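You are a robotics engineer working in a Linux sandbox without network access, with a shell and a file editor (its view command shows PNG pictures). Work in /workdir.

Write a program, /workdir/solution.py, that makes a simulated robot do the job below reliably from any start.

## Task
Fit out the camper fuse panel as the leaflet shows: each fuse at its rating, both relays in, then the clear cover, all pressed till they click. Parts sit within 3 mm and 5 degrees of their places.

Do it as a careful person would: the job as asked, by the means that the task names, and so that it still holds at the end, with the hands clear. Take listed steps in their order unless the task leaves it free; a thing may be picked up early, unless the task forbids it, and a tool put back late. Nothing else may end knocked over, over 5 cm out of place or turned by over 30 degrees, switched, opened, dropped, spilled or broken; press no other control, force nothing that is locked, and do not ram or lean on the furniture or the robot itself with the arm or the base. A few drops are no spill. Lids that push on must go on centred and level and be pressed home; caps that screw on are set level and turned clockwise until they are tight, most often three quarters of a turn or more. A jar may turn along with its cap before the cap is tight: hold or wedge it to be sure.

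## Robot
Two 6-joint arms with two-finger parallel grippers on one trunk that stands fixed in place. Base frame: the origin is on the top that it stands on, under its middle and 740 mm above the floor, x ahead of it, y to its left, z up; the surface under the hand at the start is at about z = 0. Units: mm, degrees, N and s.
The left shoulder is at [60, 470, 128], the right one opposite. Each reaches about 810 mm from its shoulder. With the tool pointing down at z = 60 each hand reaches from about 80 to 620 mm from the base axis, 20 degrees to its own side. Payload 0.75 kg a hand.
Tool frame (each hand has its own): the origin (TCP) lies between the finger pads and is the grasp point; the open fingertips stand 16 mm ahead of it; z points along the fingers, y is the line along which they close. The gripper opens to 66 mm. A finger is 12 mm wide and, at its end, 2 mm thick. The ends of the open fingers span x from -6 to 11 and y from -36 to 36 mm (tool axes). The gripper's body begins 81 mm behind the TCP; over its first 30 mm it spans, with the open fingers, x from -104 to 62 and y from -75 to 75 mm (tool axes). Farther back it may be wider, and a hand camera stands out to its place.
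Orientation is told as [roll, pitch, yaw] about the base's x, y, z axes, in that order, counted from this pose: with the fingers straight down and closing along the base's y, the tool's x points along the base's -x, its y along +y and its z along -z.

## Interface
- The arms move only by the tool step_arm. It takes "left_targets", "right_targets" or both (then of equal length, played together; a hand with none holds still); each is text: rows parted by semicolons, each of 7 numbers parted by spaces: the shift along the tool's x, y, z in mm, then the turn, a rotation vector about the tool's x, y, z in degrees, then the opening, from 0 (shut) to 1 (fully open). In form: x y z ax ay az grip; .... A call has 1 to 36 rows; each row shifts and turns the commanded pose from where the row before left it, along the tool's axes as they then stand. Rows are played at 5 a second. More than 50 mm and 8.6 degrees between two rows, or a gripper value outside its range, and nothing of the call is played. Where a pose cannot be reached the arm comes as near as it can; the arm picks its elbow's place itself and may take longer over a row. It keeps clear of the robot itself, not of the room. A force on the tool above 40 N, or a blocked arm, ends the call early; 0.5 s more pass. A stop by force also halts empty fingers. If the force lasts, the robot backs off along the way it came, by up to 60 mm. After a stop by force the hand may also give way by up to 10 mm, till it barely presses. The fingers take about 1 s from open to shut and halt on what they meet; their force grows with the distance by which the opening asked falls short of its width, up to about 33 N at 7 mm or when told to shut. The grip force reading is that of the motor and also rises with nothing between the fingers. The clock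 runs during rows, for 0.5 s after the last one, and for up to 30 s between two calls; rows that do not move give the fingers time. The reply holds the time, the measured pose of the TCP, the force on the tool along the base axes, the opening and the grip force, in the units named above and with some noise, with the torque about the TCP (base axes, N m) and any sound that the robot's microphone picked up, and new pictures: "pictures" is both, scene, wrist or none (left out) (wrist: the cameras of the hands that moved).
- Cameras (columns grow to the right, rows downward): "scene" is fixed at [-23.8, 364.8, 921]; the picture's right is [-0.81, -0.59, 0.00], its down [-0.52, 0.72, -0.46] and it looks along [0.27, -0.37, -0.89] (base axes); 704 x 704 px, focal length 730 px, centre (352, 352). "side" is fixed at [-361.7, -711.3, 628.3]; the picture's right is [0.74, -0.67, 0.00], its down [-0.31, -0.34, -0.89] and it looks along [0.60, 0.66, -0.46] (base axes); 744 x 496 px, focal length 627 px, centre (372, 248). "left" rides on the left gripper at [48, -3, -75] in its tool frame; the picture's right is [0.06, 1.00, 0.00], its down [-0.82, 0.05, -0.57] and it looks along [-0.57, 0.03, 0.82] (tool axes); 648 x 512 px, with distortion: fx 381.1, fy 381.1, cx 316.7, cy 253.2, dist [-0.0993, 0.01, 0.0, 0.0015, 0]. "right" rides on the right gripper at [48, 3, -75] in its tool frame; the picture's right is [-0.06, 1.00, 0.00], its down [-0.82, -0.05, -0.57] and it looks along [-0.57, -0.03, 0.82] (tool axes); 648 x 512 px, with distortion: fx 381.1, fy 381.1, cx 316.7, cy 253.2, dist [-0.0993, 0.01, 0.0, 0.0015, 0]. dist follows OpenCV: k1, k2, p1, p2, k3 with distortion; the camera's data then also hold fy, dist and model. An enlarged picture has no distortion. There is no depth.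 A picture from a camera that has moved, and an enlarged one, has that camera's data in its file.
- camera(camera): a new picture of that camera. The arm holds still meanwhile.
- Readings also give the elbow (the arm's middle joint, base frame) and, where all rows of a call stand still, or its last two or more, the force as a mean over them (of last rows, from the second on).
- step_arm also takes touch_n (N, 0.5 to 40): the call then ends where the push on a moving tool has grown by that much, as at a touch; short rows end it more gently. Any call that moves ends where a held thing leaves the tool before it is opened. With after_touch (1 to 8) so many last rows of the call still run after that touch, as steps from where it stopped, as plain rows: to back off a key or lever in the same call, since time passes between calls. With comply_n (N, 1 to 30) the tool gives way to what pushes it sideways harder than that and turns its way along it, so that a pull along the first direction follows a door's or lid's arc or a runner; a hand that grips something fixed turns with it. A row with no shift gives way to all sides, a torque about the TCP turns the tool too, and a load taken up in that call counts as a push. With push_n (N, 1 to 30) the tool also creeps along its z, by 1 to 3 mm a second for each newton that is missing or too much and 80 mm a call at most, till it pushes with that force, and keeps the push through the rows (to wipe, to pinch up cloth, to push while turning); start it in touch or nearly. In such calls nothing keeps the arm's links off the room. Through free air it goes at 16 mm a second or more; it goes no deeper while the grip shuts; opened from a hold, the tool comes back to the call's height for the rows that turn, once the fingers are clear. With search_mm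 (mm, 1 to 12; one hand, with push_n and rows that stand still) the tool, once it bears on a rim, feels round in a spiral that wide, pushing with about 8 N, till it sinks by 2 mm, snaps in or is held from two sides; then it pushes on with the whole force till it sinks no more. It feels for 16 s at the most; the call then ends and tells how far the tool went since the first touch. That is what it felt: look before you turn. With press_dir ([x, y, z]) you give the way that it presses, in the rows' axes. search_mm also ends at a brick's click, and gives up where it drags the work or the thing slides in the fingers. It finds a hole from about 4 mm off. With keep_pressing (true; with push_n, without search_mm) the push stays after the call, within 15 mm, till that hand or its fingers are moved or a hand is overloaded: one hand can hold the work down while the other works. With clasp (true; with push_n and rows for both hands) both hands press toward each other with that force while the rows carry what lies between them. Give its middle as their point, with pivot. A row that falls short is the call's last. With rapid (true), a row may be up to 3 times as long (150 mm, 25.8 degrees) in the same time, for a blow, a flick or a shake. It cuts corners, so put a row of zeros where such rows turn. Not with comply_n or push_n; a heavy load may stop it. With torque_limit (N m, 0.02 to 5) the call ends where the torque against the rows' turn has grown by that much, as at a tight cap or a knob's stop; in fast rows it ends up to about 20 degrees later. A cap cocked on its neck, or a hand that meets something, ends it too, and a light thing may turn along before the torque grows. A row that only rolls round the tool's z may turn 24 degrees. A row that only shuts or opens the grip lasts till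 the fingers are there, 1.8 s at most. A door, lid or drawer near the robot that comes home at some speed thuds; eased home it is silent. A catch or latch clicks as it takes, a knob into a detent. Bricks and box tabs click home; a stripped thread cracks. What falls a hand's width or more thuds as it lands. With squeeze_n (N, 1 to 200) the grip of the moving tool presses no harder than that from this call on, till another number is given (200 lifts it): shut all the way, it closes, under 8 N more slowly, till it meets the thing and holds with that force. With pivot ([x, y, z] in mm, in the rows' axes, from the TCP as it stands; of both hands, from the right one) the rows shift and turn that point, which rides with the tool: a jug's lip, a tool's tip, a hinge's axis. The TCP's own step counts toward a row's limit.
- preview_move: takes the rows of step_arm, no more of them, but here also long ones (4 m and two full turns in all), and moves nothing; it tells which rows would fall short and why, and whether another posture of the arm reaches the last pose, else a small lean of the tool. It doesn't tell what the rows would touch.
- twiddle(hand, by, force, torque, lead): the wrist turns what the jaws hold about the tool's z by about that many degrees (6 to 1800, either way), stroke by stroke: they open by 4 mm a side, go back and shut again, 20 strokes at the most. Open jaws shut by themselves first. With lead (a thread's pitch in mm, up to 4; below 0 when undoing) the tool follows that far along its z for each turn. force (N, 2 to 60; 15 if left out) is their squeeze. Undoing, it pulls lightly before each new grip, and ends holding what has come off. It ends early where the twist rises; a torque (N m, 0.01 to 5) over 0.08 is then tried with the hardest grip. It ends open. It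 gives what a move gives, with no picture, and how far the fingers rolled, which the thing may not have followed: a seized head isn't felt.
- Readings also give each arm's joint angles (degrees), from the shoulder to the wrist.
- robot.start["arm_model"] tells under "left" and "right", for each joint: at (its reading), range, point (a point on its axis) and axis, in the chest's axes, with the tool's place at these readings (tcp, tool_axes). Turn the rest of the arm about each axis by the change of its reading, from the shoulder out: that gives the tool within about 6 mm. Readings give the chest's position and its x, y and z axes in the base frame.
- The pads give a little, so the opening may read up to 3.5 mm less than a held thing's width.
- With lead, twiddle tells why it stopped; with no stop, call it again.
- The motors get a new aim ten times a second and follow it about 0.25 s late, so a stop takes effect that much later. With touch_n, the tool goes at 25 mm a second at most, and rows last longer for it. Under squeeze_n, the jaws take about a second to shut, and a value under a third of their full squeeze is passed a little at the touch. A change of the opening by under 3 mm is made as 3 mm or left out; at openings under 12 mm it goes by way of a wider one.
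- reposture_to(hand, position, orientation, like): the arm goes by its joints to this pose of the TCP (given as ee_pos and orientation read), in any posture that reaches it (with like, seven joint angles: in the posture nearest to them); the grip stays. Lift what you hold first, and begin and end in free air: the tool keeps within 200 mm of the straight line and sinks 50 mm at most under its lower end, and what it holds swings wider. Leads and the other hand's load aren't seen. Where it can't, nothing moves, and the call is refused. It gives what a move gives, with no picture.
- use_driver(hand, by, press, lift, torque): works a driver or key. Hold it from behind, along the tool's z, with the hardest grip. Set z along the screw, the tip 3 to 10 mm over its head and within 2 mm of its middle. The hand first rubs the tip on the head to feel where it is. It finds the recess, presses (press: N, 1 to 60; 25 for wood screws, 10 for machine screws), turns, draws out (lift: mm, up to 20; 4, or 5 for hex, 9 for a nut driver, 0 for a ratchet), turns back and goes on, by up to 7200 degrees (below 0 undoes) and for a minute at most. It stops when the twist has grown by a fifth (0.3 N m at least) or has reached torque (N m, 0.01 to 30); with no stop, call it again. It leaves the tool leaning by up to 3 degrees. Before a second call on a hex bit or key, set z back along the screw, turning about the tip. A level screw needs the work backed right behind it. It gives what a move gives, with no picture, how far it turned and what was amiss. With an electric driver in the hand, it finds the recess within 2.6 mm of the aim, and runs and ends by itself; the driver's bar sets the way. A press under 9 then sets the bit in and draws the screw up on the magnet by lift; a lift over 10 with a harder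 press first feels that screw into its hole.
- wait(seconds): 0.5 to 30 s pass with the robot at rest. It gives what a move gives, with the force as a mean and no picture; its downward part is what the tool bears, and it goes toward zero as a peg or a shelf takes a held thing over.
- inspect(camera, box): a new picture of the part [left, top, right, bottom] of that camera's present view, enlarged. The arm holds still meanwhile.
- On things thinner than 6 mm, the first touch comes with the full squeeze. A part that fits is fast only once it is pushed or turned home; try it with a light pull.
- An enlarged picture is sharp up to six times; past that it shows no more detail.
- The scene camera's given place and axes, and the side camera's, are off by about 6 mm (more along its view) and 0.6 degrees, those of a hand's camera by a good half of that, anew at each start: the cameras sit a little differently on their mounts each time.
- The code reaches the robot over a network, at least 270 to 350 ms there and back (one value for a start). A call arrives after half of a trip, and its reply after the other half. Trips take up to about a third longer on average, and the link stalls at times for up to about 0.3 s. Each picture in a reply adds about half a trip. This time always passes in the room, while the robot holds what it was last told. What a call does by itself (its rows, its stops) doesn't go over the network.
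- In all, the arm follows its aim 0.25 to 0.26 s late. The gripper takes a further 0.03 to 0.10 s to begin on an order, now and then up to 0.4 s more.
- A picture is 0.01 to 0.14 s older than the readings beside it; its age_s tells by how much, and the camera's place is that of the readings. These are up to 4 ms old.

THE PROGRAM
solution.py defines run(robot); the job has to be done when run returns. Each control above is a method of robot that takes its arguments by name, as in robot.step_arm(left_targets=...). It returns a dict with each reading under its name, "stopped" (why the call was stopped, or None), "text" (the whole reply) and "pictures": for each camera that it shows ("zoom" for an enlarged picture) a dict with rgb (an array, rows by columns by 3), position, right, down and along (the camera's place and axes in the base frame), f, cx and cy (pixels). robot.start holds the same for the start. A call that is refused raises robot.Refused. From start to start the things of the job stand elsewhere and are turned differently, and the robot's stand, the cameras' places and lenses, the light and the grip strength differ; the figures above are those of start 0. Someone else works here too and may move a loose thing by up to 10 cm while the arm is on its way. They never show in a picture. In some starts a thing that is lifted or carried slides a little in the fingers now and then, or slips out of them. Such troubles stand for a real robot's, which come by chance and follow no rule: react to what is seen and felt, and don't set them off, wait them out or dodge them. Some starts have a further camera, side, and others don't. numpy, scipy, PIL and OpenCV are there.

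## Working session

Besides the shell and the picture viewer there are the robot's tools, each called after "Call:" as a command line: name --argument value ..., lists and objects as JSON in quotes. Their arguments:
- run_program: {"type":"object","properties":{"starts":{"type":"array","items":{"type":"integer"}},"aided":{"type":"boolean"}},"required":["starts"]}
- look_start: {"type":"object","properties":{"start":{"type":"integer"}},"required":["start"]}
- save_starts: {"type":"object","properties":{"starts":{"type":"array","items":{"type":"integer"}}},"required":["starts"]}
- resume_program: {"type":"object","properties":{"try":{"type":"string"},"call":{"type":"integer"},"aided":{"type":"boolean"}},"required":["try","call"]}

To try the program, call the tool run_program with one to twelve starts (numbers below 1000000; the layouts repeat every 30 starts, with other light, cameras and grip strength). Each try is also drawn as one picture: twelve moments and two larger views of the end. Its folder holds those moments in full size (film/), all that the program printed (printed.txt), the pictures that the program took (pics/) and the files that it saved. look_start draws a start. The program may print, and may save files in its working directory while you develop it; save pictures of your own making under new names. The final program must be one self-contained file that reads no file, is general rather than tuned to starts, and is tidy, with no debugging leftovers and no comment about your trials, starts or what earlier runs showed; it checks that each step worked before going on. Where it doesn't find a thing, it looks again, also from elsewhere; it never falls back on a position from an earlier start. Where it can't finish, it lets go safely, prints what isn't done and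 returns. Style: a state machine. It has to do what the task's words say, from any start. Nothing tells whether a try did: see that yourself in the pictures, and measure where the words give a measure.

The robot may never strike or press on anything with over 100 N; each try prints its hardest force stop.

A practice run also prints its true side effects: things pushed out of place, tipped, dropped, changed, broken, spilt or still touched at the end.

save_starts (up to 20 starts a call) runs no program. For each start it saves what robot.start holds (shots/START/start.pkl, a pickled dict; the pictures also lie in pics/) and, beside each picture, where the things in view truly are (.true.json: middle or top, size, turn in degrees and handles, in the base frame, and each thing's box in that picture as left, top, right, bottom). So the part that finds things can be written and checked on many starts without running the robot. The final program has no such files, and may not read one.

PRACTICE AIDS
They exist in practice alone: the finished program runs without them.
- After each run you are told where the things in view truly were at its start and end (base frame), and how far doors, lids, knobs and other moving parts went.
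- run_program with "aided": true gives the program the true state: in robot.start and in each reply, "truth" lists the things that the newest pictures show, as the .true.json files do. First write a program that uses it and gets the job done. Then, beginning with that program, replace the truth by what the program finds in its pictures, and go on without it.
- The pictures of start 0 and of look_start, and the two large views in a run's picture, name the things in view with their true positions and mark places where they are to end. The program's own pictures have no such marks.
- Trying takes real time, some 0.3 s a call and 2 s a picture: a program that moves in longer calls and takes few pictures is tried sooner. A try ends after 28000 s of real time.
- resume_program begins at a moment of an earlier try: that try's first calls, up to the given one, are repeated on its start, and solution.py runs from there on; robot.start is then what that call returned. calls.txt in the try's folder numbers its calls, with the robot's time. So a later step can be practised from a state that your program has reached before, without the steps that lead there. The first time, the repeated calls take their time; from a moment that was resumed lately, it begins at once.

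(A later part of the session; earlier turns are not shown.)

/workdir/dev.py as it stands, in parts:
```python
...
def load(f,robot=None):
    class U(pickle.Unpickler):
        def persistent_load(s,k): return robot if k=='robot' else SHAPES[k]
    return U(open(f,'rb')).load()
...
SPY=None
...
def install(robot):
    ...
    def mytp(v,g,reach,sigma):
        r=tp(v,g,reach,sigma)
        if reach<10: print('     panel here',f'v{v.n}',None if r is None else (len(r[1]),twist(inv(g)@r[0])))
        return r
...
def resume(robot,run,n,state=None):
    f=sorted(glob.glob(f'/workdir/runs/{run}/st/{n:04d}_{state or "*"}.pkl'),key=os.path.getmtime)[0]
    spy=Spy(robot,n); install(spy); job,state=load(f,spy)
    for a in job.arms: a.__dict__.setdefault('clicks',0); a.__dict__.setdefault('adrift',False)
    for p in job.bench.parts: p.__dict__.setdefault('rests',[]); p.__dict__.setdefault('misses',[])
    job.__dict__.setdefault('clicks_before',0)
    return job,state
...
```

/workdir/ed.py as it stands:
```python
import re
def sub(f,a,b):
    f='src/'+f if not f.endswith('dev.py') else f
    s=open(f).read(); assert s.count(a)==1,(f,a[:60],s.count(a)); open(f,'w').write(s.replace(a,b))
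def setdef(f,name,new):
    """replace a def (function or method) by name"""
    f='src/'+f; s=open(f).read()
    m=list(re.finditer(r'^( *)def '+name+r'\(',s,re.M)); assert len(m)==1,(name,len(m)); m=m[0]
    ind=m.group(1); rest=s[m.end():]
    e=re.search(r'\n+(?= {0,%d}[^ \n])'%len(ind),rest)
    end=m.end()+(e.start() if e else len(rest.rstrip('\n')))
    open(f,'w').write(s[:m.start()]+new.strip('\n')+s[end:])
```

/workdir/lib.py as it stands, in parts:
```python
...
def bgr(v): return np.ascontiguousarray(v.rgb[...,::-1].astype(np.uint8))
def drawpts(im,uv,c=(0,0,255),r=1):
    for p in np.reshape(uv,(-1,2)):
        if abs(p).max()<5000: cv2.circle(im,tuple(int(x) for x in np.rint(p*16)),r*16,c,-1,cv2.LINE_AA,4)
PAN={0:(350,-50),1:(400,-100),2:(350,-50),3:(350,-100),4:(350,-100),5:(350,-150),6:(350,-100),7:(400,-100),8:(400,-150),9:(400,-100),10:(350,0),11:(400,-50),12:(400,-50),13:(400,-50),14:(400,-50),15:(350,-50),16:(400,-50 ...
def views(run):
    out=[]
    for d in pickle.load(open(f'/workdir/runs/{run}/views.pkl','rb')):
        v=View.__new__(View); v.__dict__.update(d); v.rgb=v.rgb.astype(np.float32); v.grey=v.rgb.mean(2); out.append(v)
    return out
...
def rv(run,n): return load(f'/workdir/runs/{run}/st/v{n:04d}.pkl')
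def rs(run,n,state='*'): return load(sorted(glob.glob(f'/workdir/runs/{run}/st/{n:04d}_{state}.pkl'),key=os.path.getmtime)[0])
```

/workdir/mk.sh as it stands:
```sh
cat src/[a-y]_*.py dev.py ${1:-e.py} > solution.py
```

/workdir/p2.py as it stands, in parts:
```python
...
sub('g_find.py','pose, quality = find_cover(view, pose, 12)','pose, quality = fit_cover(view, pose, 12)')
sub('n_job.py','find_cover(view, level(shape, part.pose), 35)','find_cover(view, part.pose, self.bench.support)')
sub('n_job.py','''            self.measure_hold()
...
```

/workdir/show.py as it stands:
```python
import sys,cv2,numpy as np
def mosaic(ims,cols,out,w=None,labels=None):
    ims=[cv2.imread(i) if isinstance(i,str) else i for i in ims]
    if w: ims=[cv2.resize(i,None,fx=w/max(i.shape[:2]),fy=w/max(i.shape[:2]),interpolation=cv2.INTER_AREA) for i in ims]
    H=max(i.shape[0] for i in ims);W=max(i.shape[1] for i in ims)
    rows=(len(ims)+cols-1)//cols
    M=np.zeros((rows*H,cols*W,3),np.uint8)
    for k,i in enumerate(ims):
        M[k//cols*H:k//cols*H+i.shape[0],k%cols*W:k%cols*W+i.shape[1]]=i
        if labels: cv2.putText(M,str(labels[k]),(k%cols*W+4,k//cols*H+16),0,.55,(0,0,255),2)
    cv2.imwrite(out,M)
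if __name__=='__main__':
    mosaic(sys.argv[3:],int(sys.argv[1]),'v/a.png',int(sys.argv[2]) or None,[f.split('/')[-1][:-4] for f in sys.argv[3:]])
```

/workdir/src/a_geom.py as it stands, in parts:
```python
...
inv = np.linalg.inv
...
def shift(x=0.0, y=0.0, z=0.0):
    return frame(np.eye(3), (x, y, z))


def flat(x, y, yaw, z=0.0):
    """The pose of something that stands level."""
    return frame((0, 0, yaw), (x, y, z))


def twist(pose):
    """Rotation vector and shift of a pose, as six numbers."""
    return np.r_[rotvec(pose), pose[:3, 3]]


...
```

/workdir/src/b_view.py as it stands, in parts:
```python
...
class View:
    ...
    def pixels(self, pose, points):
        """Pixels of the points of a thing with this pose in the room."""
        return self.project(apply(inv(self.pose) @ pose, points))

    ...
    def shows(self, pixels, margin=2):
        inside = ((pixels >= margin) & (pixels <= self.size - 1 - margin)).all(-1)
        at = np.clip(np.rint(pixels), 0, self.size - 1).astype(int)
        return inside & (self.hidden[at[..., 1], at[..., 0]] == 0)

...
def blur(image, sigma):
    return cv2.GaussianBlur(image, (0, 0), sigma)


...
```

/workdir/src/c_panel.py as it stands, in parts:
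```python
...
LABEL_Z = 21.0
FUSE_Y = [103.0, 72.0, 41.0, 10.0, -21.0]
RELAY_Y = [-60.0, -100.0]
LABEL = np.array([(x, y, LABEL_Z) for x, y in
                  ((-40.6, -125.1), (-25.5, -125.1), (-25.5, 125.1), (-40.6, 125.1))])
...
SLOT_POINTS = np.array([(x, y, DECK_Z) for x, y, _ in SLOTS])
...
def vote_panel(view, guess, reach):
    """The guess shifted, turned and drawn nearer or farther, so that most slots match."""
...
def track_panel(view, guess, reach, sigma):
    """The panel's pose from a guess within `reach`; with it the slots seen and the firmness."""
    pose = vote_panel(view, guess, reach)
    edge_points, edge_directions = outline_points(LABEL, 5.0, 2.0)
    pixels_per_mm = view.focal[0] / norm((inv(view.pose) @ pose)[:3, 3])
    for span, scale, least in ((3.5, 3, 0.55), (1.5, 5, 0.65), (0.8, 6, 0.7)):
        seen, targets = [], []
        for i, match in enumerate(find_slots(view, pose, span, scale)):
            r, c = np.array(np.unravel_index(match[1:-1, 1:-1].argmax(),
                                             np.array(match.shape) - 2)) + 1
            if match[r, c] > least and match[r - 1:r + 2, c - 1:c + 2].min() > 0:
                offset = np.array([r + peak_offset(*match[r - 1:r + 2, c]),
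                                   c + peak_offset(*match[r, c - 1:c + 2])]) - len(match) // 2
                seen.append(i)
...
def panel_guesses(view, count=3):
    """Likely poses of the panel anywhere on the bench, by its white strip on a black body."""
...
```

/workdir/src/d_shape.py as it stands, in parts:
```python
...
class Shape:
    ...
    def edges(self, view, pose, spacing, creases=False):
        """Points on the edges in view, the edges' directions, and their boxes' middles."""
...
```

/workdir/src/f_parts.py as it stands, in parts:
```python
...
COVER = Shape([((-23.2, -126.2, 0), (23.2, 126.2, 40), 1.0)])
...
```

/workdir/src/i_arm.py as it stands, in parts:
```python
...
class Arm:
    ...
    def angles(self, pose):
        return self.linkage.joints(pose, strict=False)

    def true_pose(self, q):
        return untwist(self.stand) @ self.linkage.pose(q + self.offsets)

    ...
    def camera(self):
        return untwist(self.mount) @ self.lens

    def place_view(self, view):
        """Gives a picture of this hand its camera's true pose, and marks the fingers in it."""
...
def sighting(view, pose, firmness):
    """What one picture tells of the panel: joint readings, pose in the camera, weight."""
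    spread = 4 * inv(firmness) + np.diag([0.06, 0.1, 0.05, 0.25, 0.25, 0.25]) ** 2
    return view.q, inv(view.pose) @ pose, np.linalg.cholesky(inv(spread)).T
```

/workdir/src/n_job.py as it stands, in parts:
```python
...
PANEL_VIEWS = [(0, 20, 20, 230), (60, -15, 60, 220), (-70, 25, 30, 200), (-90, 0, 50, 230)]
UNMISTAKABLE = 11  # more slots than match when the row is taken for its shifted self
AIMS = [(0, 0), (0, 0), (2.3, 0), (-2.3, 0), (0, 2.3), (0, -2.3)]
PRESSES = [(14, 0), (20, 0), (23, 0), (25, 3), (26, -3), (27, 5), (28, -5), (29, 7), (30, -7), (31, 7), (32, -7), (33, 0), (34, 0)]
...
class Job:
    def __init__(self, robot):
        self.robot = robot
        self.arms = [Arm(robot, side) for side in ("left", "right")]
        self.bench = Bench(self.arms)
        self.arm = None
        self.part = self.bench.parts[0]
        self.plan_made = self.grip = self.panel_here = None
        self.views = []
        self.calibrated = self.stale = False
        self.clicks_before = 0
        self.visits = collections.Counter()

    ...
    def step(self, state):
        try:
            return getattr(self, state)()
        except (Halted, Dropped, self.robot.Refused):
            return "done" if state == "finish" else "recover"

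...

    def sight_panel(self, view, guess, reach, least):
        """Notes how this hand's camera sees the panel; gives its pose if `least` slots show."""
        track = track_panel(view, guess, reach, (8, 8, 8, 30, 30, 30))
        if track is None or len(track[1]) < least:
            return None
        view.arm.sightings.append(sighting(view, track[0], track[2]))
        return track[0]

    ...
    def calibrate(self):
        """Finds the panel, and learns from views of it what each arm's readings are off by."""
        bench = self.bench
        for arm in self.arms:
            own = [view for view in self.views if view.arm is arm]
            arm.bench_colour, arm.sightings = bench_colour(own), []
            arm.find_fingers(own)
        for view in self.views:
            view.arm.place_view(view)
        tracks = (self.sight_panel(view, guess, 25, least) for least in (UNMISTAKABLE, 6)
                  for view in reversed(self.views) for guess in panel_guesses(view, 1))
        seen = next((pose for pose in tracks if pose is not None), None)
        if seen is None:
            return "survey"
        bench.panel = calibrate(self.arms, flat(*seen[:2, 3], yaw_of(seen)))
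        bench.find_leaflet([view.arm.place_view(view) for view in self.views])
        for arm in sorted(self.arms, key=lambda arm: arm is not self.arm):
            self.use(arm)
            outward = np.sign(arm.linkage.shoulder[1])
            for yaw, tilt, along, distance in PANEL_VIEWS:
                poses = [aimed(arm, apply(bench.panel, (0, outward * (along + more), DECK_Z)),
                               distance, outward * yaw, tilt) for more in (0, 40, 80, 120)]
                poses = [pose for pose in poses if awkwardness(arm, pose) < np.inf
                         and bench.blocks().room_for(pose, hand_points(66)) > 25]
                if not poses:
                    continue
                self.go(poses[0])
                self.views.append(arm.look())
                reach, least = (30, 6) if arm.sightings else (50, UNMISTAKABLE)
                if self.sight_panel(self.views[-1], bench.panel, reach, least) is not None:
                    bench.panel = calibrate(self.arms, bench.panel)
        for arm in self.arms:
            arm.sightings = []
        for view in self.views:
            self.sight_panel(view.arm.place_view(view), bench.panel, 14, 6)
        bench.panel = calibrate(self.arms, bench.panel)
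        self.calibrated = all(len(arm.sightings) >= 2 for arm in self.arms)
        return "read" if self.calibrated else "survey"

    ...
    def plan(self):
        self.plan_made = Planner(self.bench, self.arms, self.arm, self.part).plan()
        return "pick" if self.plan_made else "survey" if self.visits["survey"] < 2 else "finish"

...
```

View /workdir/v/a.png

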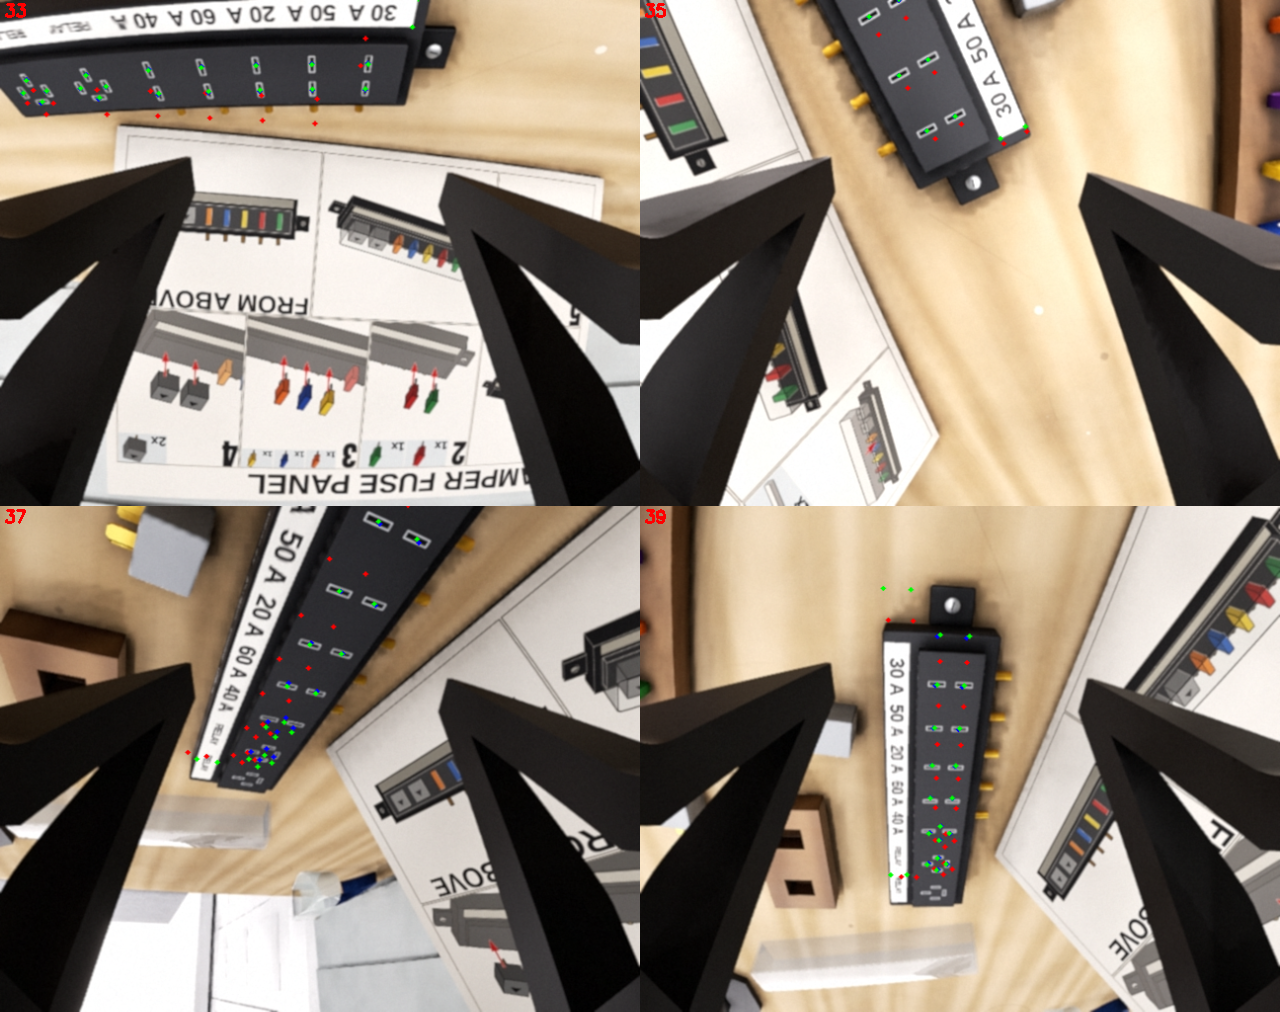

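```bash
cd /workdir && cp -r src src_bak5 && cat > p7.py <<'E'
from ed import *
sub('c_panel.py','''    for span, scale, least in ((3.5, 3, 0.55), (1.5, 5, 0.65), (0.8, 6, 0.7)):''','''    for span, scale, least in ((3.5, 3, 0.55), (3.5, 3, 0.6), (1.5, 5, 0.65), (0.8, 6, 0.7)):''')
setdef('c_panel.py','panel_guesses','''
def pick_out_panel(view, guess, reach):
    """Tracks the panel from a poor guess, telling its row from the row shifted by a socket."""
    rough = vote_panel(view, guess, reach)
    found = {}
    for sockets in (0, -1, 1):
        track = track_panel(view, rough @ shift(y=sockets * PITCH), 10, (8, 8, 8, 30, 30, 30))
        if track is not None:
            missing = view.shows(view.pixels(track[0], SLOT_POINTS), 12)
            missing[track[1]] = False
            found[round((inv(rough) @ track[0])[1, 3] / PITCH)] = (len(track[1]) - missing.sum(), track)
    found = sorted(found.values(), key=lambda item: -item[0]) + [(0, None)] * 2
    return found[0][1] if found[0][0] >= max(5, found[1][0] + 2) else None


def panel_guess(view):
    """The panel's rough pose anywhere on the bench, by its white strip on a black body; or None."""
    cell = 2.0
    light = np.log(blur(view.rgb.min(axis=2), 0.7) + 15)
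    x, y = np.meshgrid(np.arange(-44, 27, cell), np.arange(-134, 135, cell), indexing="ij")
    strip = (x > LABEL[0, 0]) & (x < LABEL[1, 0]) & (abs(y) < LABEL[2, 1])
    template = blur(strip.astype(np.float32), 0.7)
    xs, ys = np.arange(-260, 261, cell), np.arange(-460, 461, cell)
    best = (0.35, None)
    for yaw in range(-60, 61, 2):
        grid = flat(330, -50, yaw)
        image, shown = view.plan(light, grid, xs, ys, LABEL_Z)
        image[~shown] = np.median(light)
        match = cv2.matchTemplate(image, template, cv2.TM_CCOEFF_NORMED)
        contrast = cv2.matchTemplate(image, template - template.mean(), cv2.TM_CCORR)
        match *= np.clip(contrast / (template.var() * template.size), 0, 1)
        r, c = np.unravel_index(match.argmax(), match.shape)
        if match[r, c] > best[0]:
            best = (match[r, c], grid @ shift(xs[r] - x[0, 0], ys[c] - y[0, 0]))
    return best[1]
''')
sub('c_panel.py','FUSE_Y = [103.0, 72.0, 41.0, 10.0, -21.0]','PITCH = 31.0\nFUSE_Y = [103.0 - PITCH * i for i in range(5)]')
setdef('n_job.py','sight_panel','''
    def sight_panel(self, view, guess, reach):
        """Notes how this hand's camera sees the panel, and gives its pose; None if it doesn't."""
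        track = None if guess is None else pick_out_panel(view, guess, reach)
        if track is not None:
            view.arm.sightings.append(sighting(view, track[0], track[2]))
        return track and track[0]
''')
sub('n_job.py','''        tracks = (self.sight_panel(view, guess, 25, least) for least in (UNMISTAKABLE, 6)
                  for view in reversed(self.views) for guess in panel_guesses(view, 1))
''','''        tracks = (self.sight_panel(view, panel_guess(view), 25) for view in reversed(self.views))
''')
sub('n_job.py','''                reach, least = (30, 6) if arm.sightings else (50, UNMISTAKABLE)
                if self.sight_panel(self.views[-1], bench.panel, reach, least) is not None:
''','''                if self.sight_panel(self.views[-1], bench.panel, 30 if arm.sightings else 50) is not None:
''')
sub('n_job.py','bench.panel, 14, 6)','bench.panel, 20)')
sub('n_job.py','''UNMISTAKABLE = 11  # more slots than match when the row is taken for its shifted self
''','')
sub('n_job.py','self.plan_made = self.grip = self.panel_here = None','self.plan_made = self.grip = None')
sub('dev.py',"if reach<10: print","if reach<8: print")
E
python p7.py; cat > t46.py <<'E'
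from lib import *
import lib
from multiprocessing import Pool
def one(r):
    if not glob.glob(f'runs/{r}/st/0022_calibrate.pkl'): return ''
    job,_=rs(r,22,'calibrate')
    nxt=min(int(os.path.basename(f)[:4]) for f in glob.glob(f'runs/{r}/st/0*.pkl') if int(os.path.basename(f)[:4])>22)
    extra=[load(f) for f in sorted(glob.glob(f'runs/{r}/st/v*.pkl')) if 22<int(f[-8:-4])<=nxt]
    for v in extra: v.arm=job.arms[v.arm.side=='right']
    out=[r]
    Job.go=lambda s,t:None
    def look(s):
        for v in extra:
            if v.arm is s: extra.remove(v); return s.place_view(v)
        v=copy.copy(job.views[0]); v.rgb=v.rgb*0; v.grey=v.grey*0; v.n=0; v.hidden=v.hidden.copy(); return s.place_view(v)
    Arm.look=look
    tp=TP
    def mytp(v,g,reach):
        t=tp(v,g,reach)
        out.append(f'{v.arm.side[0]}{v.n}:'+('-' if t is None else f'{len(t[1])}'+(f'({(inv(g)@t[0])[1,3]:.0f})' if reach>20 else ''))); return t
    lib.pick_out_panel=mytp; t0=time.process_time()
    res=job.calibrate()
    s=' '.join(out)+f' -> {res} {time.process_time()-t0:.0f}s {twist(job.bench.panel)[2:5]-np.r_[0,PAN[int(r.split("start")[1])%30]]}'
    for a in job.arms: s+=f'\n       {a.side} {len(a.sightings)} {a.offsets} resid {abs(np.array([twist(inv(job.bench.panel)@a.true_pose(q)@a.camera@seen) for q,seen,w in a.sightings])).max(0)}'
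    return s
TP=pick_out_panel
runs=[os.path.basename(x) for a in sys.argv[1:] for x in sorted(glob.glob('runs/'+a+('' if '_' in a else '_*')))]
with Pool(4,maxtasksperchild=1) as p:
    for s in p.imap(one,runs): print(s)
E
python t46.py 042 036_start8 040_start21
```

```text
042_start20 r22:18(1) r24:18(-4) r26:- r29:14(-1) r31:17(1) l34:18(-16) l36:8(-2) l38:16(-1) l40:18(0) l5:16 l7:- l9:- r12:- r14:- r16:- r18:13 r20:10 r22:18 r24:18 r26:- r29:14 r31:17 l34:18 l36:8 l38:16 l40:18 -> read 18s [ 0.36 -3.65  3.01]
       left 5 [-0.16 -0.07  0.27 -0.5   1.66  1.24] resid [0.07 0.66 0.03 0.37 0.13 0.4 ]
       right 6 [-0.28 -0.19 -0.16  2.35  0.56  1.85] resid [0.38 1.98 0.28 1.24 0.41 0.43]
042_start23 r22:18(1) r24:17(-0) r26:10(-0) r28:14(-0) r30:17(0) l33:9(-16) l35:- l37:17(0) l5:5 l7:- l9:- r12:13 r14:- r16:- r18:18 r20:18 r22:18 r24:17 r26:10 r28:14 r30:17 l33:9 l35:- l37:17 -> read 15s [ 0.18 -5.28  1.25]
       left 3 [-0.44  0.22  0.03  0.82  2.48 -0.91] resid [0.16 0.27 0.04 0.15 0.29 0.06]
       right 8 [ 0.27 -0.32  0.63  0.08  0.37 -1.08] resid [0.1  1.31 0.06 0.65 0.48 0.75]
042_start24 r22:18(-1) r24:18(2) r26:10(0) r28:14(-1) r30:17(0) l33:17(-12) l36:- l38:16(3) l40:18(0) l5:11 l7:- l9:- r12:11 r14:- r16:- r18:18 r20:17 r22:18 r24:18 r26:10 r28:14 r30:17 l33:17 l36:- l38:16 l40:18 -> read 17s [ 0.45 -0.02  2.  ]
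       left 4 [-1.58 -0.1  -0.32  4.14  1.84  0.36] resid [0.23 0.62 0.1  0.28 0.55 0.55]
       right 8 [-0.05 -0.04 -0.09  1.77 -0.5  -2.41] resid [0.06 0.62 0.04 0.53 0.2  0.47]
042_start25 r22:18(1) r24:17(-8) r26:10(4) r28:14(0) r30:17(0) l33:18(23) l35:16(2) l37:18(-1) l5:15 l7:- l9:- r12:- r14:- r16:- r18:16 r20:12 r22:18 r24:17 r26:10 r28:14 r30:17 l33:18 l35:16 l37:18 -> read 17s [ 0.03  5.08 -1.35]
       left 4 [ 0.26  0.22 -0.74 -0.13 -1.08  0.76] resid [0.03 0.78 0.05 0.45 0.24 0.17]
       right 7 [ 1.13  0.23  0.25 -3.82 -1.87  1.03] resid [0.23 0.7  0.12 0.3  0.24 0.47]
042_start26 r22:18(-1) r24:18(-1) r26:10(1) r28:14(0) r30:17(-0) l33:18(1) l35:8(-0) l37:16(0) l39:18(-0) l5:18 l7:- l9:8 r12:- r14:- r16:- r18:12 r20:8 r22:18 r24:18 r26:10 r28:14 r30:17 l33:18 l35:8 l37:16 l39:18 -> read 17s [ 0.0065763  -2.0727631  -1.54673734]
       left 6 [-0.47999199  0.19462589 -0.24524112  1.39552838  1.10995355 -1.0826108 ] resid [0.08009875 0.60671317 0.06785109 0.33838353 0.27244116 0.3415664 ]
       right 7 [ 0.76022634  0.03953812 -0.10771974 -2.14378381  0.88796552 -0.75242039] resid [0.17647213 0.86006666 0.10671788 0.56848129 0.26825962 0.25602512]
042_start27 r22:18(3) r24:16(-7) r26:10(4) r28:15(1) r30:17(0) l33:18(6) l35:8(-1) l37:16(-0) l39:18(-0) l5:18 l7:- l9:8 r12:- r14:- r16:- r18:12 r20:10 r22:18 r24:16 r26:10 r28:15 r30:17 l33:18 l35:8 l37:16 l39:18 -> read 17s [0.76336971 5.03324528 3.60882505]
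       left 6 [-1.30611017 -0.0110587  -0.1570308   1.6887607   0.70702845 -0.24345126] resid [0.15208629 0.67379419 0.05587625 0.29217721 0.26145711 0.28146548]
       right 7 [ 2.14313947  0.32905792 -0.27673584 -3.65730938 -2.94639047  2.17327302] resid [0.44505033 1.44717033 0.2698102  0.8312384  0.2758135  0.1902095 ]
042_start28 r22:18(1) r24:18(-1) r26:10(0) r28:13(1) r30:17(0) l33:18(28) l35:5(-7) l37:13(-0) l39:18(-1) l5:- l7:- l9:- r12:9 r14:- r16:- r18:18 r20:16 r22:18 r24:18 r26:10 r28:13 r30:17 l33:18 l35:5 l37:13 l39:18 -> read 16s [-0.42071917  2.35214353 -3.07119995]
       left 4 [ 2.78165073  0.49790113 -0.35501338 -5.90880979 -3.6347037  -1.15885447] resid [0.24350681 0.55265782 0.18992877 0.18112032 0.5398149  0.35969945]
       right 8 [-0.11238433 -0.07599193 -0.04801659 -0.9576684   0.2112324  -1.01320747] resid [0.10287201 1.14678444 0.05426206 0.65001735 0.19042003 0.29945028]
042_start29 r22:18(1) r24:18(3) r26:10(1) r28:14(0) r30:17(0) l33:18(-5) l35:- l37:16(1) l39:18(-0) l5:13 l7:- l9:6 r12:- r14:- r16:- r18:16 r20:12 r22:18 r24:18 r26:10 r28:14 r30:17 l33:18 l35:- l37:16 l39:18 -> read 16s [ 0.31118537 -2.19146786  1.8438317 ]
       left 5 [-0.19975685  0.12292112  0.13789812 -0.36529558  1.27913227 -2.13168703] resid [0.33347125 0.5362911  0.27305784 0.19418332 0.66474028 0.51790912]
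       right 7 [ 0.59551752  0.22697188  0.01236289 -0.85926445 -0.09004176 -3.26085413] resid [0.22649219 0.77463473 0.12815771 0.70775826 0.22246775 0.50113167]
036_start8 r22:18(-2) r24:18(-1) r26:10(0) r28:14(1) r30:17(-1) l33:12(21) l35:15(-4) l5:6 l7:- l9:- r12:11 r14:- r16:- r18:18 r20:18 r22:18 r24:18 r26:10 r28:14 r30:17 l33:12 l35:15 -> read 12s [-0.62453159 -2.46479792 -5.5471785 ]
       left 3 [ 1.59428633  0.19568778  0.32623346 -2.48206571 -2.45747162  0.85277217] resid [0.81157635 0.22788873 0.28908459 0.4162693  1.78261388 0.98094882]
       right 8 [ 0.31520467  0.18632102 -0.17475256 -2.90190307  2.03801022 -4.28123275] resid [0.31169193 0.581942   0.05908169 0.33959361 0.2067168  0.47596056]
040_start21 r22:18(2) r24:18(-3) r26:10(0) r28:12(0) r30:17(0) l33:18(14) l36:6(-0) l38:14(0) l40:18(-0) l5:14 l7:- l9:- r12:- r14:7 r16:- r18:14 r20:12 r22:18 r24:18 r26:10 r28:12 r30:17 l33:18 l36:6 l38:14 l40:18 -> read 15s [-0.04665622  2.23366382 -1.74415263]
       left 5 [-0.19248036 -0.1888424  -0.11789021  1.23516948 -1.12307518  2.58953813] resid [0.34892873 0.81071275 0.03967845 0.57237351 0.21859086 0.9438961 ]
       right 8 [ 0.62260581 -0.05768093  0.23643852 -2.1171093  -1.22618121  1.68809629] resid [0.47824913 1.82136526 0.30549299 1.07492997 1.70116763 1.84906686]
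```

```bash
cd /workdir && grep -v "^       [fF]" runs/042_start27/log.txt | sed -n '/^\[230\].*locate/,/^\[321\]/p' | cut -c1-200; grep -v "^       [fF]" runs/042_start23/log.txt | sed -n '/^\[468\].*locate/,$p' | cut -c1-200
```

```text
[230] t=460 locate 40 A fuse left
     find_part v232 q=0.84 [158.91  54.5   30.7 ] up [-0.  0.  1.] moved [-6.09  2.    0.7 ]
[232] t=464 plan 40 A fuse left
     plan right 10 > 10 open 43 cost 0.5 final cpu 0.1
[232] t=464 pick 40 A fuse left
     find_again v235 q=0.96 fill=0.60 [0.   0.   0.33 0.14 1.05 1.22]
     settle [-2.47  2.71 14.79] [-1.31  0.29 -1.35] F [ 2.7 10.5 -4. ]
     grip 33.1 32.7
[243] t=494 locate 40 A fuse right
     find_part v245 q=0.84 [163.41  55.15  34.5 ] up [ 1.  0. -0.] moved [4.58 1.71 2.58]
[245] t=496 plan 40 A fuse right
     plan left 45 > -45 open 22 cost 20.8 ('station', array([260. , 120. ,  12.7]), array([0., 0., 1.])) cpu 0.9
[245] t=496 pick 40 A fuse right
     find_again v249 q=0.94 fill=0.56 [-0.16  0.    0.   -0.79 -0.38  0.15]
     settle [ 1.25 -0.71  0.  ] [-1.25 -0.58 -0.19] F [ 5.4 -6.1 -3.4]
     grip 7.4 33.2
     find_held v256 q=0.70 w=7.4 [-0.01 -0.82 -0.28 -0.14 -0.11 -0.03]
[257] t=529 carry 40 A fuse left
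     find_held v258 q=0.73 w=7.4 [-0.   -0.25 -0.13  0.07 -0.04  0.27]
     find_held v261 q=0.84 w=7.4 [-0.    0.77  0.61  0.03 -0.01  0.53]
[261] t=545 set_down 40 A fuse left
     touch 8 [-0.27  0.32 -0.25] F [1.4 0.8 4. ] rot [ 0.83 -1.75  0.99]
[273] t=563 locate 40 A fuse left
     find_part v275 q=0.89 [235.08 134.14   4.45] up [ 0. -1. -0.] moved [-24.92  14.14 -18.95]
[275] t=570 plan 40 A fuse left
     plan left 0 > 0 open 43 cost 4.4 ('station', array([269.27, 165.35,   4.45]), array([ 0., -1.,  0.])) cpu 0.4
[275] t=570 pick 40 A fuse left
     find_again v277 q=0.90 fill=0.74 [ 0.   -0.01 -0.   -0.01 -0.25  0.32]
     settle [-0.17  0.04 -0.16] [-0.17  0.04 -0.16] F [ 0.  -2.1  3.8]
     grip 27.8 33.2
     find_held v281 q=0.89 w=27.8 [-2.41 -0.43 -0.3  -0.12  1.03 -0.37]
[282] t=585 carry 40 A fuse left
     find_held v283 q=0.88 w=27.8 [ 1.31  0.48  0.84 -0.05  0.03  0.1 ]
     find_held v285 q=0.82 w=27.8 [ 1.99  0.01 -0.17 -0.   -0.16  0.19]
[285] t=590 set_down 40 A fuse left
     touch 7 [-0.28  0.1  -0.13] F [ 0.9 -1.7  9.9] rot [-1.78 -0.87 -0.07]
[296] t=607 locate 40 A fuse left
     find_part v298 q=0.77 [259.41 159.67   4.45] up [ 0. -1. -0.] moved [-0.59 -0.33  0.  ]
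[298] t=609 plan 40 A fuse left
     plan left 0 > 0 open 43 cost 4.5 ('station', array([309.27, 165.35,   4.45]), array([ 0., -1.,  0.])) cpu 0.4
[298] t=609 pick 40 A fuse left
     find_again v300 q=0.90 fill=0.75 [ 0.    0.04 -0.   -0.11 -0.81  0.16]
     settle [-0.29 -0.26  0.08] [-0.29 -0.26  0.08] F [ 1.8 -1.4  4. ]
     grip 27.8 32.8
     find_held v304 q=0.87 w=27.8 [ 0.65 -0.17  0.13 -0.14  0.62 -0.67]
[305] t=622 carry 40 A fuse left
     find_held v306 q=0.84 w=27.8 [ 1.04 -0.14 -0.29 -0.02 -0.09  0.13]
     find_held v308 q=0.83 w=27.8 [-3.01  0.39  0.47  0.11  0.44 -0.52]
[308] t=625 set_down 40 A fuse left
     touch 7 [ 0.88 -0.21 -0.62] F [ 1.6 -1.8  4.3] rot [-1.29 -0.92  0.01]
[319] t=642 locate 40 A fuse left
     find_part v321 q=0.75 [300.3  159.04   4.45] up [ 0. -1. -0.] moved [ 0.3  -0.96  0.  ]
[321] t=644 plan 40 A fuse left
[468] t=984 locate cover right
     fit_cover v470 q=0.83 [   0.      0.     94.27  362.59 -364.35    0.  ] moved [ 0.    0.    1.27 -1.85  0.01  0.  ]
[470] t=988 plan cover right
     plan right 0 > 0 open 60 cost 0.0 final cpu 0.1
[470] t=988 pick cover right
     fit_cover v472 q=0.93 [   0.      0.     94.23  431.71 -359.43    0.  ] moved [  0.    -0.    -0.04  -0.25 -69.29   0.  ]
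     find_again v472 q=0.91 fill=0.51 [  0.    -0.    -0.04  -0.25 -69.29   0.  ]
[472] t=996 plan cover right
     plan right 0 > 0 open 60 cost 0.0 final cpu 0.1
[472] t=996 pick cover right
     fit_cover v474 q=0.76 [   0.      0.     94.2   489.43 -355.25    0.  ] moved [  0.    -0.    -0.03  -0.09 -57.88   0.  ]
     find_again v474 q=0.60 fill=0.38 [  0.    -0.    -0.03  -0.09 -57.88   0.  ]
[474] t=1001 plan cover right
     plan right -10 > -10 open 60 cost 0.1 final cpu 0.1
[474] t=1001 pick cover right
     fit_cover v477 q=0.65 [   0.      0.     94.22  378.92 -363.25    0.  ] moved [ -0.     0.     0.02   0.11 110.8   -0.  ]
     find_again v477 q=0.68 fill=0.48 [ -0.     0.     0.02   0.11 110.8   -0.  ]
[477] t=1014 plan cover right
     plan right 0 > 0 open 60 cost 0.0 final cpu 0.1
[477] t=1014 pick cover right
     fit_cover v480 q=0.87 [   0.      0.     94.24  404.68 -361.43    0.  ] moved [  0.    -0.     0.01  -0.08 -25.83   0.  ]
     find_again v480 q=0.82 fill=0.46 [  0.    -0.     0.01  -0.08 -25.83   0.  ]
[480] t=1028 plan cover right
     plan right 0 > 0 open 60 cost 0.0 final cpu 0.1
[480] t=1028 pick cover right
     fit_cover v482 q=0.84 [   0.      0.     94.22  445.24 -358.65    0.  ] moved [  0.    -0.    -0.02  -0.23 -40.65   0.  ]
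     find_again v482 q=0.73 fill=0.42 [  0.    -0.    -0.02  -0.23 -40.65   0.  ]
[482] t=1031 plan cover right
     plan right 0 > 0 open 60 cost 0.0 final cpu 0.1
[482] t=1031 pick cover right
     fit_cover v485 q=0.96 [  -0.      0.     94.24  369.08 -364.01    0.  ] moved [-0.   -0.    0.02  0.27 76.34 -0.  ]
     find_again v485 q=0.96 fill=0.75 [-0.   -0.    0.02  0.27 76.34 -0.  ]
[485] t=1044 plan cover right
     plan right 0 > 0 open 60 cost 0.0 final cpu 0.1
[485] t=1044 pick cover right
     fit_cover v487 q=0.98 [  -0.     -0.     94.21  367.24 -364.16    0.  ] moved [-0.    0.   -0.04 -0.02  1.86  0.  ]
     find_again v487 q=0.99 fill=0.16 [-0.    0.   -0.04 -0.02  1.86  0.  ]
     settle [-0.23  0.15  0.34] [-0.23  0.15  0.34] F [1.4 1.2 3.7]
     grip 46.4 26.2
     find_held v491 q=0.88 w=46.4 [-0.48 -0.51  0.01  0.08 -0.24 -1.29]
[492] t=1059 carry cover right
     find_held v493 q=0.67 w=46.4 [-0.25  0.15 -0.03 -0.05 -0.12 -0.16]
     find_held v496 q=0.91 w=46.4 [ 0.58 -0.   -0.03  0.06  0.29  0.33]
[496] t=1071 insert cover right
     panel here v497 None
     touch 6 [-1.29 -0.51  0.28] F [1.6 2.5 3.8] rot [ 0.2  -0.19 -0.  ]
   !! 504 step ['the right tool went : [0.4, -7.3, -5.6]', 'heard: snap', 'stopped in row 3 (right hand): it sank and bears again, or is held from two sides; ']
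     SEEK [ 0.79 -1.    0.18  0.42 -7.14 -2.9 ] tip [ 0.45 -7.14 -2.9 ]
[507] t=1096 press cover right
     touch 9 [ 0.3  -0.09  0.22] F [0.7 1.3 4.1] rot [ 0.85 -0.75 -0.07]
     PRESS height -0.46500950061455626 clicks 1
[521] t=1117 next_part cover right
[521] t=1117 finish  right
```

```bash
cd /workdir && python t46.py 036 041 2>&1 | grep -v "^$" | awk '/->/{sub(/.*->/,"");printf "\n%s",$0;next}{sub(/\[.*resid/,"");printf "%s",$0}' | sed 's/\([0-9]\.[0-9][0-9]\)[0-9]*/\1/g; s/  */ /g'
```

```text
 read 18s [-0.3 0.28 -1.32] left 6 [0.2 0.71 0.07 0.36 0.4 1.11] right 7 [0.53 3.16 0.19 1.33 0.51 0.59]
 read 16s [0.73 3.07 6.3 ] left 5 [0.33 0.51 0.18 0.58 0.59 1.06] right 8 [0.21 1.58 0.12 1.1 0.38 0.36]
 read 16s [-0.23 -7.81 -0.23] left 5 [0.09 0.64 0.07 0.24 0.2 0.19] right 8 [0.31 1.69 0.19 0.83 0.14 0.45]
 read 16s [ 0.21 -5.04 2.11] left 5 [0.36 0.86 0.07 0.33 0.34 0.91] right 8 [0.18 0.91 0.09 0.64 0.76 0.67]
 read 17s [ 0.46 -2.53 2.71] left 5 [0.21 0.54 0.03 0.27 0.22 0.54 ] right 8 [0.14 1.45 0.07 0.73 0.33 0.78]
 read 17s [-0.64 -3.66 -0.57] left 5 [0.30 0.31 0.11 0.17 0.30 0.35] right 9 [0.58 3.31 0.18 1.56 1.17 0.98]
 read 17s [-0.46 0.14 -2.78] left 4 [0.24 0.72 0.08 0.56 0.76 0.93] right 7 [0.38 1.45 0.15 0.60 0.89 1.43]
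 read 14s [-0.62 -2.46 -5.54 ] left 3 [0.81 0.22 0.28 0.41 1.78 0.98] right 8 [0.31 0.58 0.05 0.33 0.20 0.47]
 read 16s [-0.20 -8.12 -0.22] left 5 [0.11 0.67 0.07 0.20 0.23 0.17] right 8 [0.25 2.13 0.18 1.15 0.25 0.55]
 read 15s [ 0.43 -1.98 6.06] left 4 [0.11 0.50 0.07 0.25 0.15 0.15] right 8 [0.32 2.39 0.16 1.35 0.92 0.87]
 read 16s [ 0.65 -1.06 1.89] left 5 [0.08 0.86 0.09 0.43 0.15 0.14] right 7 [0.48 1.86 0.23 0.97 0.24 0.40]
 read 15s [ 0.17 -1.22 1.93] left 4 [0.12 0.58 0.04 0.27 0.37 0.35] right 8 [0.15 0.74 0.04 0.57 0.32 0.66]
 read 16s [-0.81 -2.60 -3.92] left 5 [0.15 0.71 0.03 0.24 0.18 0.28] right 8 [0.38 0.82 0.11 0.34 0.90 0.56]
 read 15s [ 0.38 -3.78 3.02] left 6 [0.62 0.84 0.35 1.22 0.84 1.47] right 6 [0.25 1.87 0.10 1.02 0.17 0.63]
 read 15s [-0.06 2.19 -2.03] left 5 [0.33 0.88 0.03 0.35 0.44 0.94] right 8 [0.70 2.19 0.35 1.14 0.66 0.50]
 read 15s [ 0.61 -3.78 4.78] left 4 [0.11 0.58 0.08 0.33 0.28 0.23] right 8 [0.39 1.42 0.19 0.55 0.49 0.57]
```

```bash
cd /workdir && sed -n '233,244p' runs/042_start27/calls.txt | cut -c1-420; cat > t62.py <<'E'
from lib import *
ims=[];lab=[]
for n in (232,235,245,249):
    v=rv('042_start27',n); ims.append(bgr(v)); lab.append(str(n)); print(n,twist(v.tool),v.q)
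for n in (470,472,474,477,480,482,485,487):
    v=rv('042_start23',n); im=bgr(v); drawpts(im,v.pixels(flat(366,-364.2,94.2),COVER.edges(v,flat(366,-364.2,94.2),4)[0])); ims.append(im); lab.append(str(n))
mosaic(ims,4,'v/a.png',400,lab)
E
python t62.py
```

```text
233 472.0 s step_arm
234 478.2 s step_arm
235 478.6 s inspect
236 480.3 s step_arm
237 482.5 s step_arm
238 484.9 s step_arm
239 486.5 s step_arm
240 487.9 s step_arm
241 490.1 s step_arm
242 491.8 s step_arm
243 493.8 s step_arm
244 496.5 s step_arm
232 [-46.29 173.44  -0.72 169.41  55.88 122.87] [ 76.91  15.6   89.65  -2.38  73.79 105.91]
235 [-125.74  118.64   10.91  155.37   49.95   77.32] [ 76.64  30.85  74.42   6.2   68.01 -17.63]
245 [ 127.06 -127.09    0.75  158.61   63.73   89.96] [ 77.6   41.84  51.98   3.23  89.55 -12.41]
249 [165.82   5.04 -66.94 197.43  57.26  67.94] [  57.19   34.63   80.92   34.71   90.01 -128.62]
```

View /workdir/v/a.png

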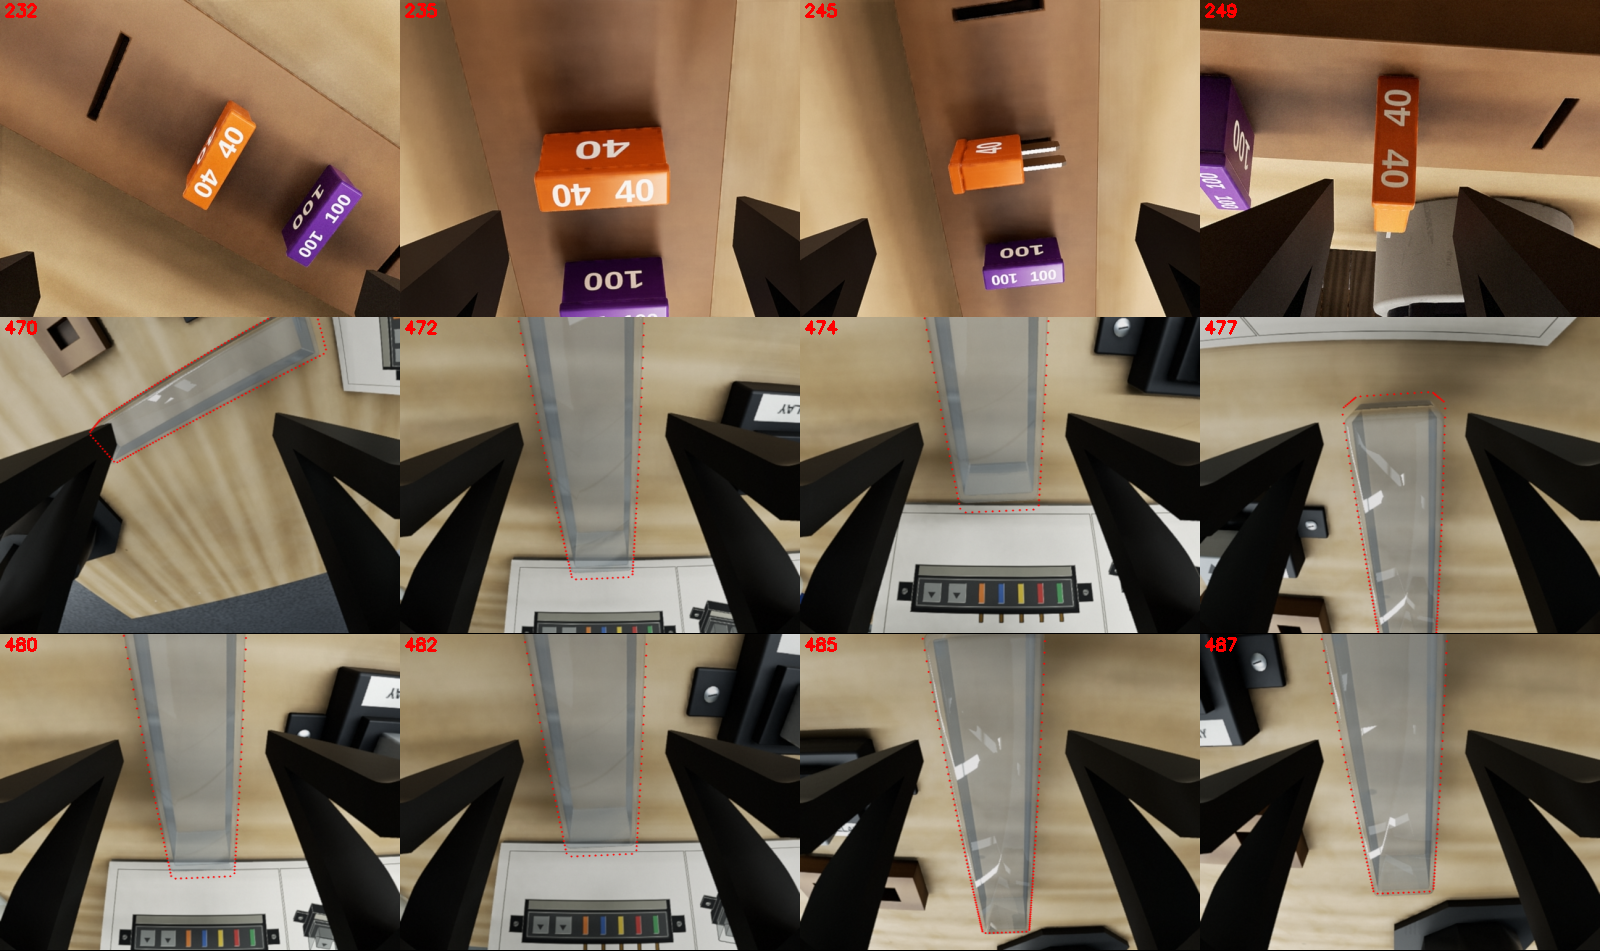

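```bash
cd /workdir && cat > e1.py <<'E'
def run(robot):
    job,state=resume(robot,'042_start27',232,'pick')
    send=Arm.send
    def mysend(s,poses,hold=0,**k):
        r=send(s,poses,hold,**k); print('   send',SPY.n,len(poses),twist(s.pose),'cmd',twist(s.true_pose(s.angles(s.command))),'w',s.width,'F',s.force,'lead',s.angles(s.command)-s.q, s.lag[1],s.lag[-1]); return r
    Arm.send=mysend
    job.step(state)
E
sh mk.sh e1.py
```

```text
(no output)
```

Call:
resume_program --try "042_start27" --call 232 --aided true

```text
start 27: the program ran to its end; ended at 494 s after 11 calls; force stops 0; side effects: none; picture: runs/043_start27/film.png
truly, at the start (base frame, mm): blue blade fuse middle [149.0, 174.0, 24.0], turned -87.0 degrees; yellow blade fuse middle [151.0, 134.0, 24.0], turned -87.0 degrees; orange blade fuse middle [155.0, 54.0, 24.0], turned -87.0 degrees; green blade fuse middle [157.0, 14.0, 24.0], turned -87.0 degrees; red blade fuse middle [158.0, -26.0, 24.0], turned -87.0 degrees; cube relay middle [284.0, 53.0, 14.0], turned 78.0 degrees; cube relay middle [332.0, -128.0, 14.0], turned -121.0 degrees; clear fuse cover middle [408.0, -285.0, 20.0], turned 141.0 degrees; relay holder middle [275.0, -75.0, 10.0], turned -90.0 degrees; purple blade fuse middle [153.0, 94.0, 24.0], turned -87.0 degrees; fuse holder middle [154.0, 74.0, 10.0], turned -87.0 degrees; leaflet middle [618.0, 47.0, 133.0], turned -86.0 degrees
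truly, at the end (base frame, mm): blue blade fuse middle [400.0, 10.0, 35.0], turned -90.0 degrees; yellow blade fuse middle [400.0, 41.0, 34.0], turned -90.0 degrees; orange blade fuse middle [154.0, 35.0, 24.0], turned 157.0 degrees; green blade fuse middle [400.0, 103.0, 34.0], turned 90.0 degrees; red blade fuse middle [400.0, 72.0, 34.0], turned 90.0 degrees; cube relay middle [284.0, 53.0, 14.0], turned 78.0 degrees; cube relay middle [332.0, -128.0, 14.0], turned -121.0 degrees; clear fuse cover middle [408.0, -285.0, 20.0], turned 141.0 degrees; purple blade fuse middle [152.0, 94.0, 24.0], turned -87.0 degrees; fuse holder middle [153.0, 74.0, 10.0], turned -87.0 degrees; relay holder middle [275.0, -75.0, 10.0], turned -90.0 degrees
```

```bash
cd /workdir && cut -c1-330 runs/043_start27/log.txt; grep -v "^       [fF]" runs/042_start27/log.txt | sed -n '1,6p' | cut -c1-200
```

```text
[232] t=0 pick 40 A fuse left
   send 233 25 [  0.17 179.16  -1.94 297.9  471.99 282.05] cmd [  0.65 179.12  -0.3  295.12 470.67 284.5 ] w 65.4 F [ 5.1 -0.2  3.8] lead [ 1.22 -0.46 -0.12 -1.08  0.51  0.73] [-0.02  0.92  0.17  0.2   0.26  0.23] [-0.3  -1.31 -0.57  0.27  0.   -0.68]
   send 234 25 [-125.99  118.78   10.64  155.89   50.1    78.24] cmd [-125.92  118.57   11.08  156.69   53.63   73.  ] w 43.0 F [ -2.1 -13.1   0.2] lead [-0.08  0.83 -0.36  0.22 -0.76 -0.25] [ 0.25  0.54  0.47  0.12 -0.04  1.08] [ 0.73 -1.18 -0.23 -0.71 -0.2   0.05]
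     find_again v235 q=0.93 fill=0.56 [0.   0.   0.36 0.13 1.08 1.1 ]
   send 236 2 [-126.68  117.31   10.97  151.09   54.65   65.35] cmd [-127.31  117.88   10.8   151.43   53.     55.95] w 43.0 F [0.3 2.7 4.5] lead [-0.21  0.79  0.42  0.41 -0.41 -0.41] [ 0.05  0.72  0.47  0.18 -0.04  1.08] [ 0.73 -1.18 -0.31 -0.71 -0.53 -0.13]
   send 237 6 [-125.86  116.54   11.82  157.69   58.61   57.01] cmd [-126.89  118.52   10.94  155.51   55.52   34.02] w 43.0 F [-0.5 -6.1 14.9] lead [-0.02  2.24  0.46  0.55 -0.61  0.18] [ 0.05  0.76  0.44  0.41 -0.04  1.08] [ 0.17 -1.18 -0.31 -0.71 -0.46 -0.3 ]
   send 238 5 [-125.47  119.69   10.97  156.3    55.6    37.01] cmd [-125.76  120.71   10.73  155.91   54.47   27.47] w 43.0 F [1.6 1.4 5.4] lead [-0.1   1.02  0.03  0.36 -0.18  0.07] [ 0.05  1.46  0.45  0.55 -0.04  1.08] [ 0.06 -1.18 -0.31 -0.71 -0.55 -0.01]
   send 239 3 [-126.63  117.84    9.5   158.79   55.51   38.9 ] cmd [-125.04  116.86   11.29  162.38   59.48   56.  ] w 43.0 F [-1.1 -0.1 -5.5] lead [-0.36 -1.62 -0.32  0.24 -0.18 -0.19] [ 0.05  1.2   0.45  0.44 -0.04  0.47] [-0.1  -1.18 -0.31 -0.71 -0.33 -0.01]
   send 240 2 [-126.07  118.05   11.06  158.09   57.17   43.06] cmd [-124.24  117.35   13.15  161.74   61.3    60.53] w 43.0 F [ 0.6  6.5 -3.4] lead [-0.44 -1.61 -0.38  0.47 -0.18 -0.1 ] [ 0.05  1.2   0.45  0.44 -0.13  0.47] [-0.36 -1.62 -0.32 -0.14 -0.33 -0.12]
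     settle [-0.93  1.77 13.79] [-0.54  0.33 -0.17] F [ 0.6  6.5 -3.4]
   send 241 0 [-125.96  117.94   11.46  158.6    57.85   45.06] cmd [-124.24  117.35   13.15  161.74   61.3    60.53] w 0.0 F [ 1.7  9.9 -3. ] lead [-0.33 -1.47 -0.27  0.26 -0.19  0.1 ] [ 0.05  1.2   0.45  0.46 -0.13  0.47] [-0.41 -1.61 -0.32 -0.14 -0.24 -0.1 ]
     grip 0.0 16.4
   send 242 0 [-125.74  118.15   11.46  158.61   57.66   45.97] cmd [-124.24  117.35   13.15  161.74   61.3    60.53] w 42.6 F [-0.9 -0.6 -5.8] lead [-0.34 -1.35 -0.29  0.3  -0.27 -0.13] [ 0.05  1.2   0.45  0.46 -0.13  0.47] [-0.41 -1.61 -0.32 -0.14 -0.24 -0.1 ]
   send 243 5 [-125.56  118.31   10.94  159.88   49.95   78.45] cmd [-123.52  117.7    12.79  163.86   53.49   97.28] w 42.6 F [-1.2  0.  -6.2] lead [-0.41 -1.56 -0.77  0.22  0.14  0.21] [ 0.05  1.2   0.45  0.46 -0.13  0.47] [-0.41 -1.61 -0.32 -0.14 -0.24 -0.1 ]
[0] t=0 start 30 A fuse 
[3] t=8 survey 30 A fuse left
[22] t=39 calibrate 30 A fuse right
     panel [  0.     0.     0.76 405.05   3.6    0.  ]
      left 6 [-1.31 -0.01 -0.16  1.69  0.7  -0.24] [ 0.03 -0.15  0.13  2.37 -0.78 -0.09] True resid [0.07 0.2  0.03 0.12 0.11 0.1 ]
      right 7 [ 2.14  0.33 -0.28 -3.66 -2.95  2.17] [-0.09 -0.03  0.09  1.75 -0.98 -2.7 ] True resid [0.16 0.45 0.13 0.33 0.13 0.11]
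```

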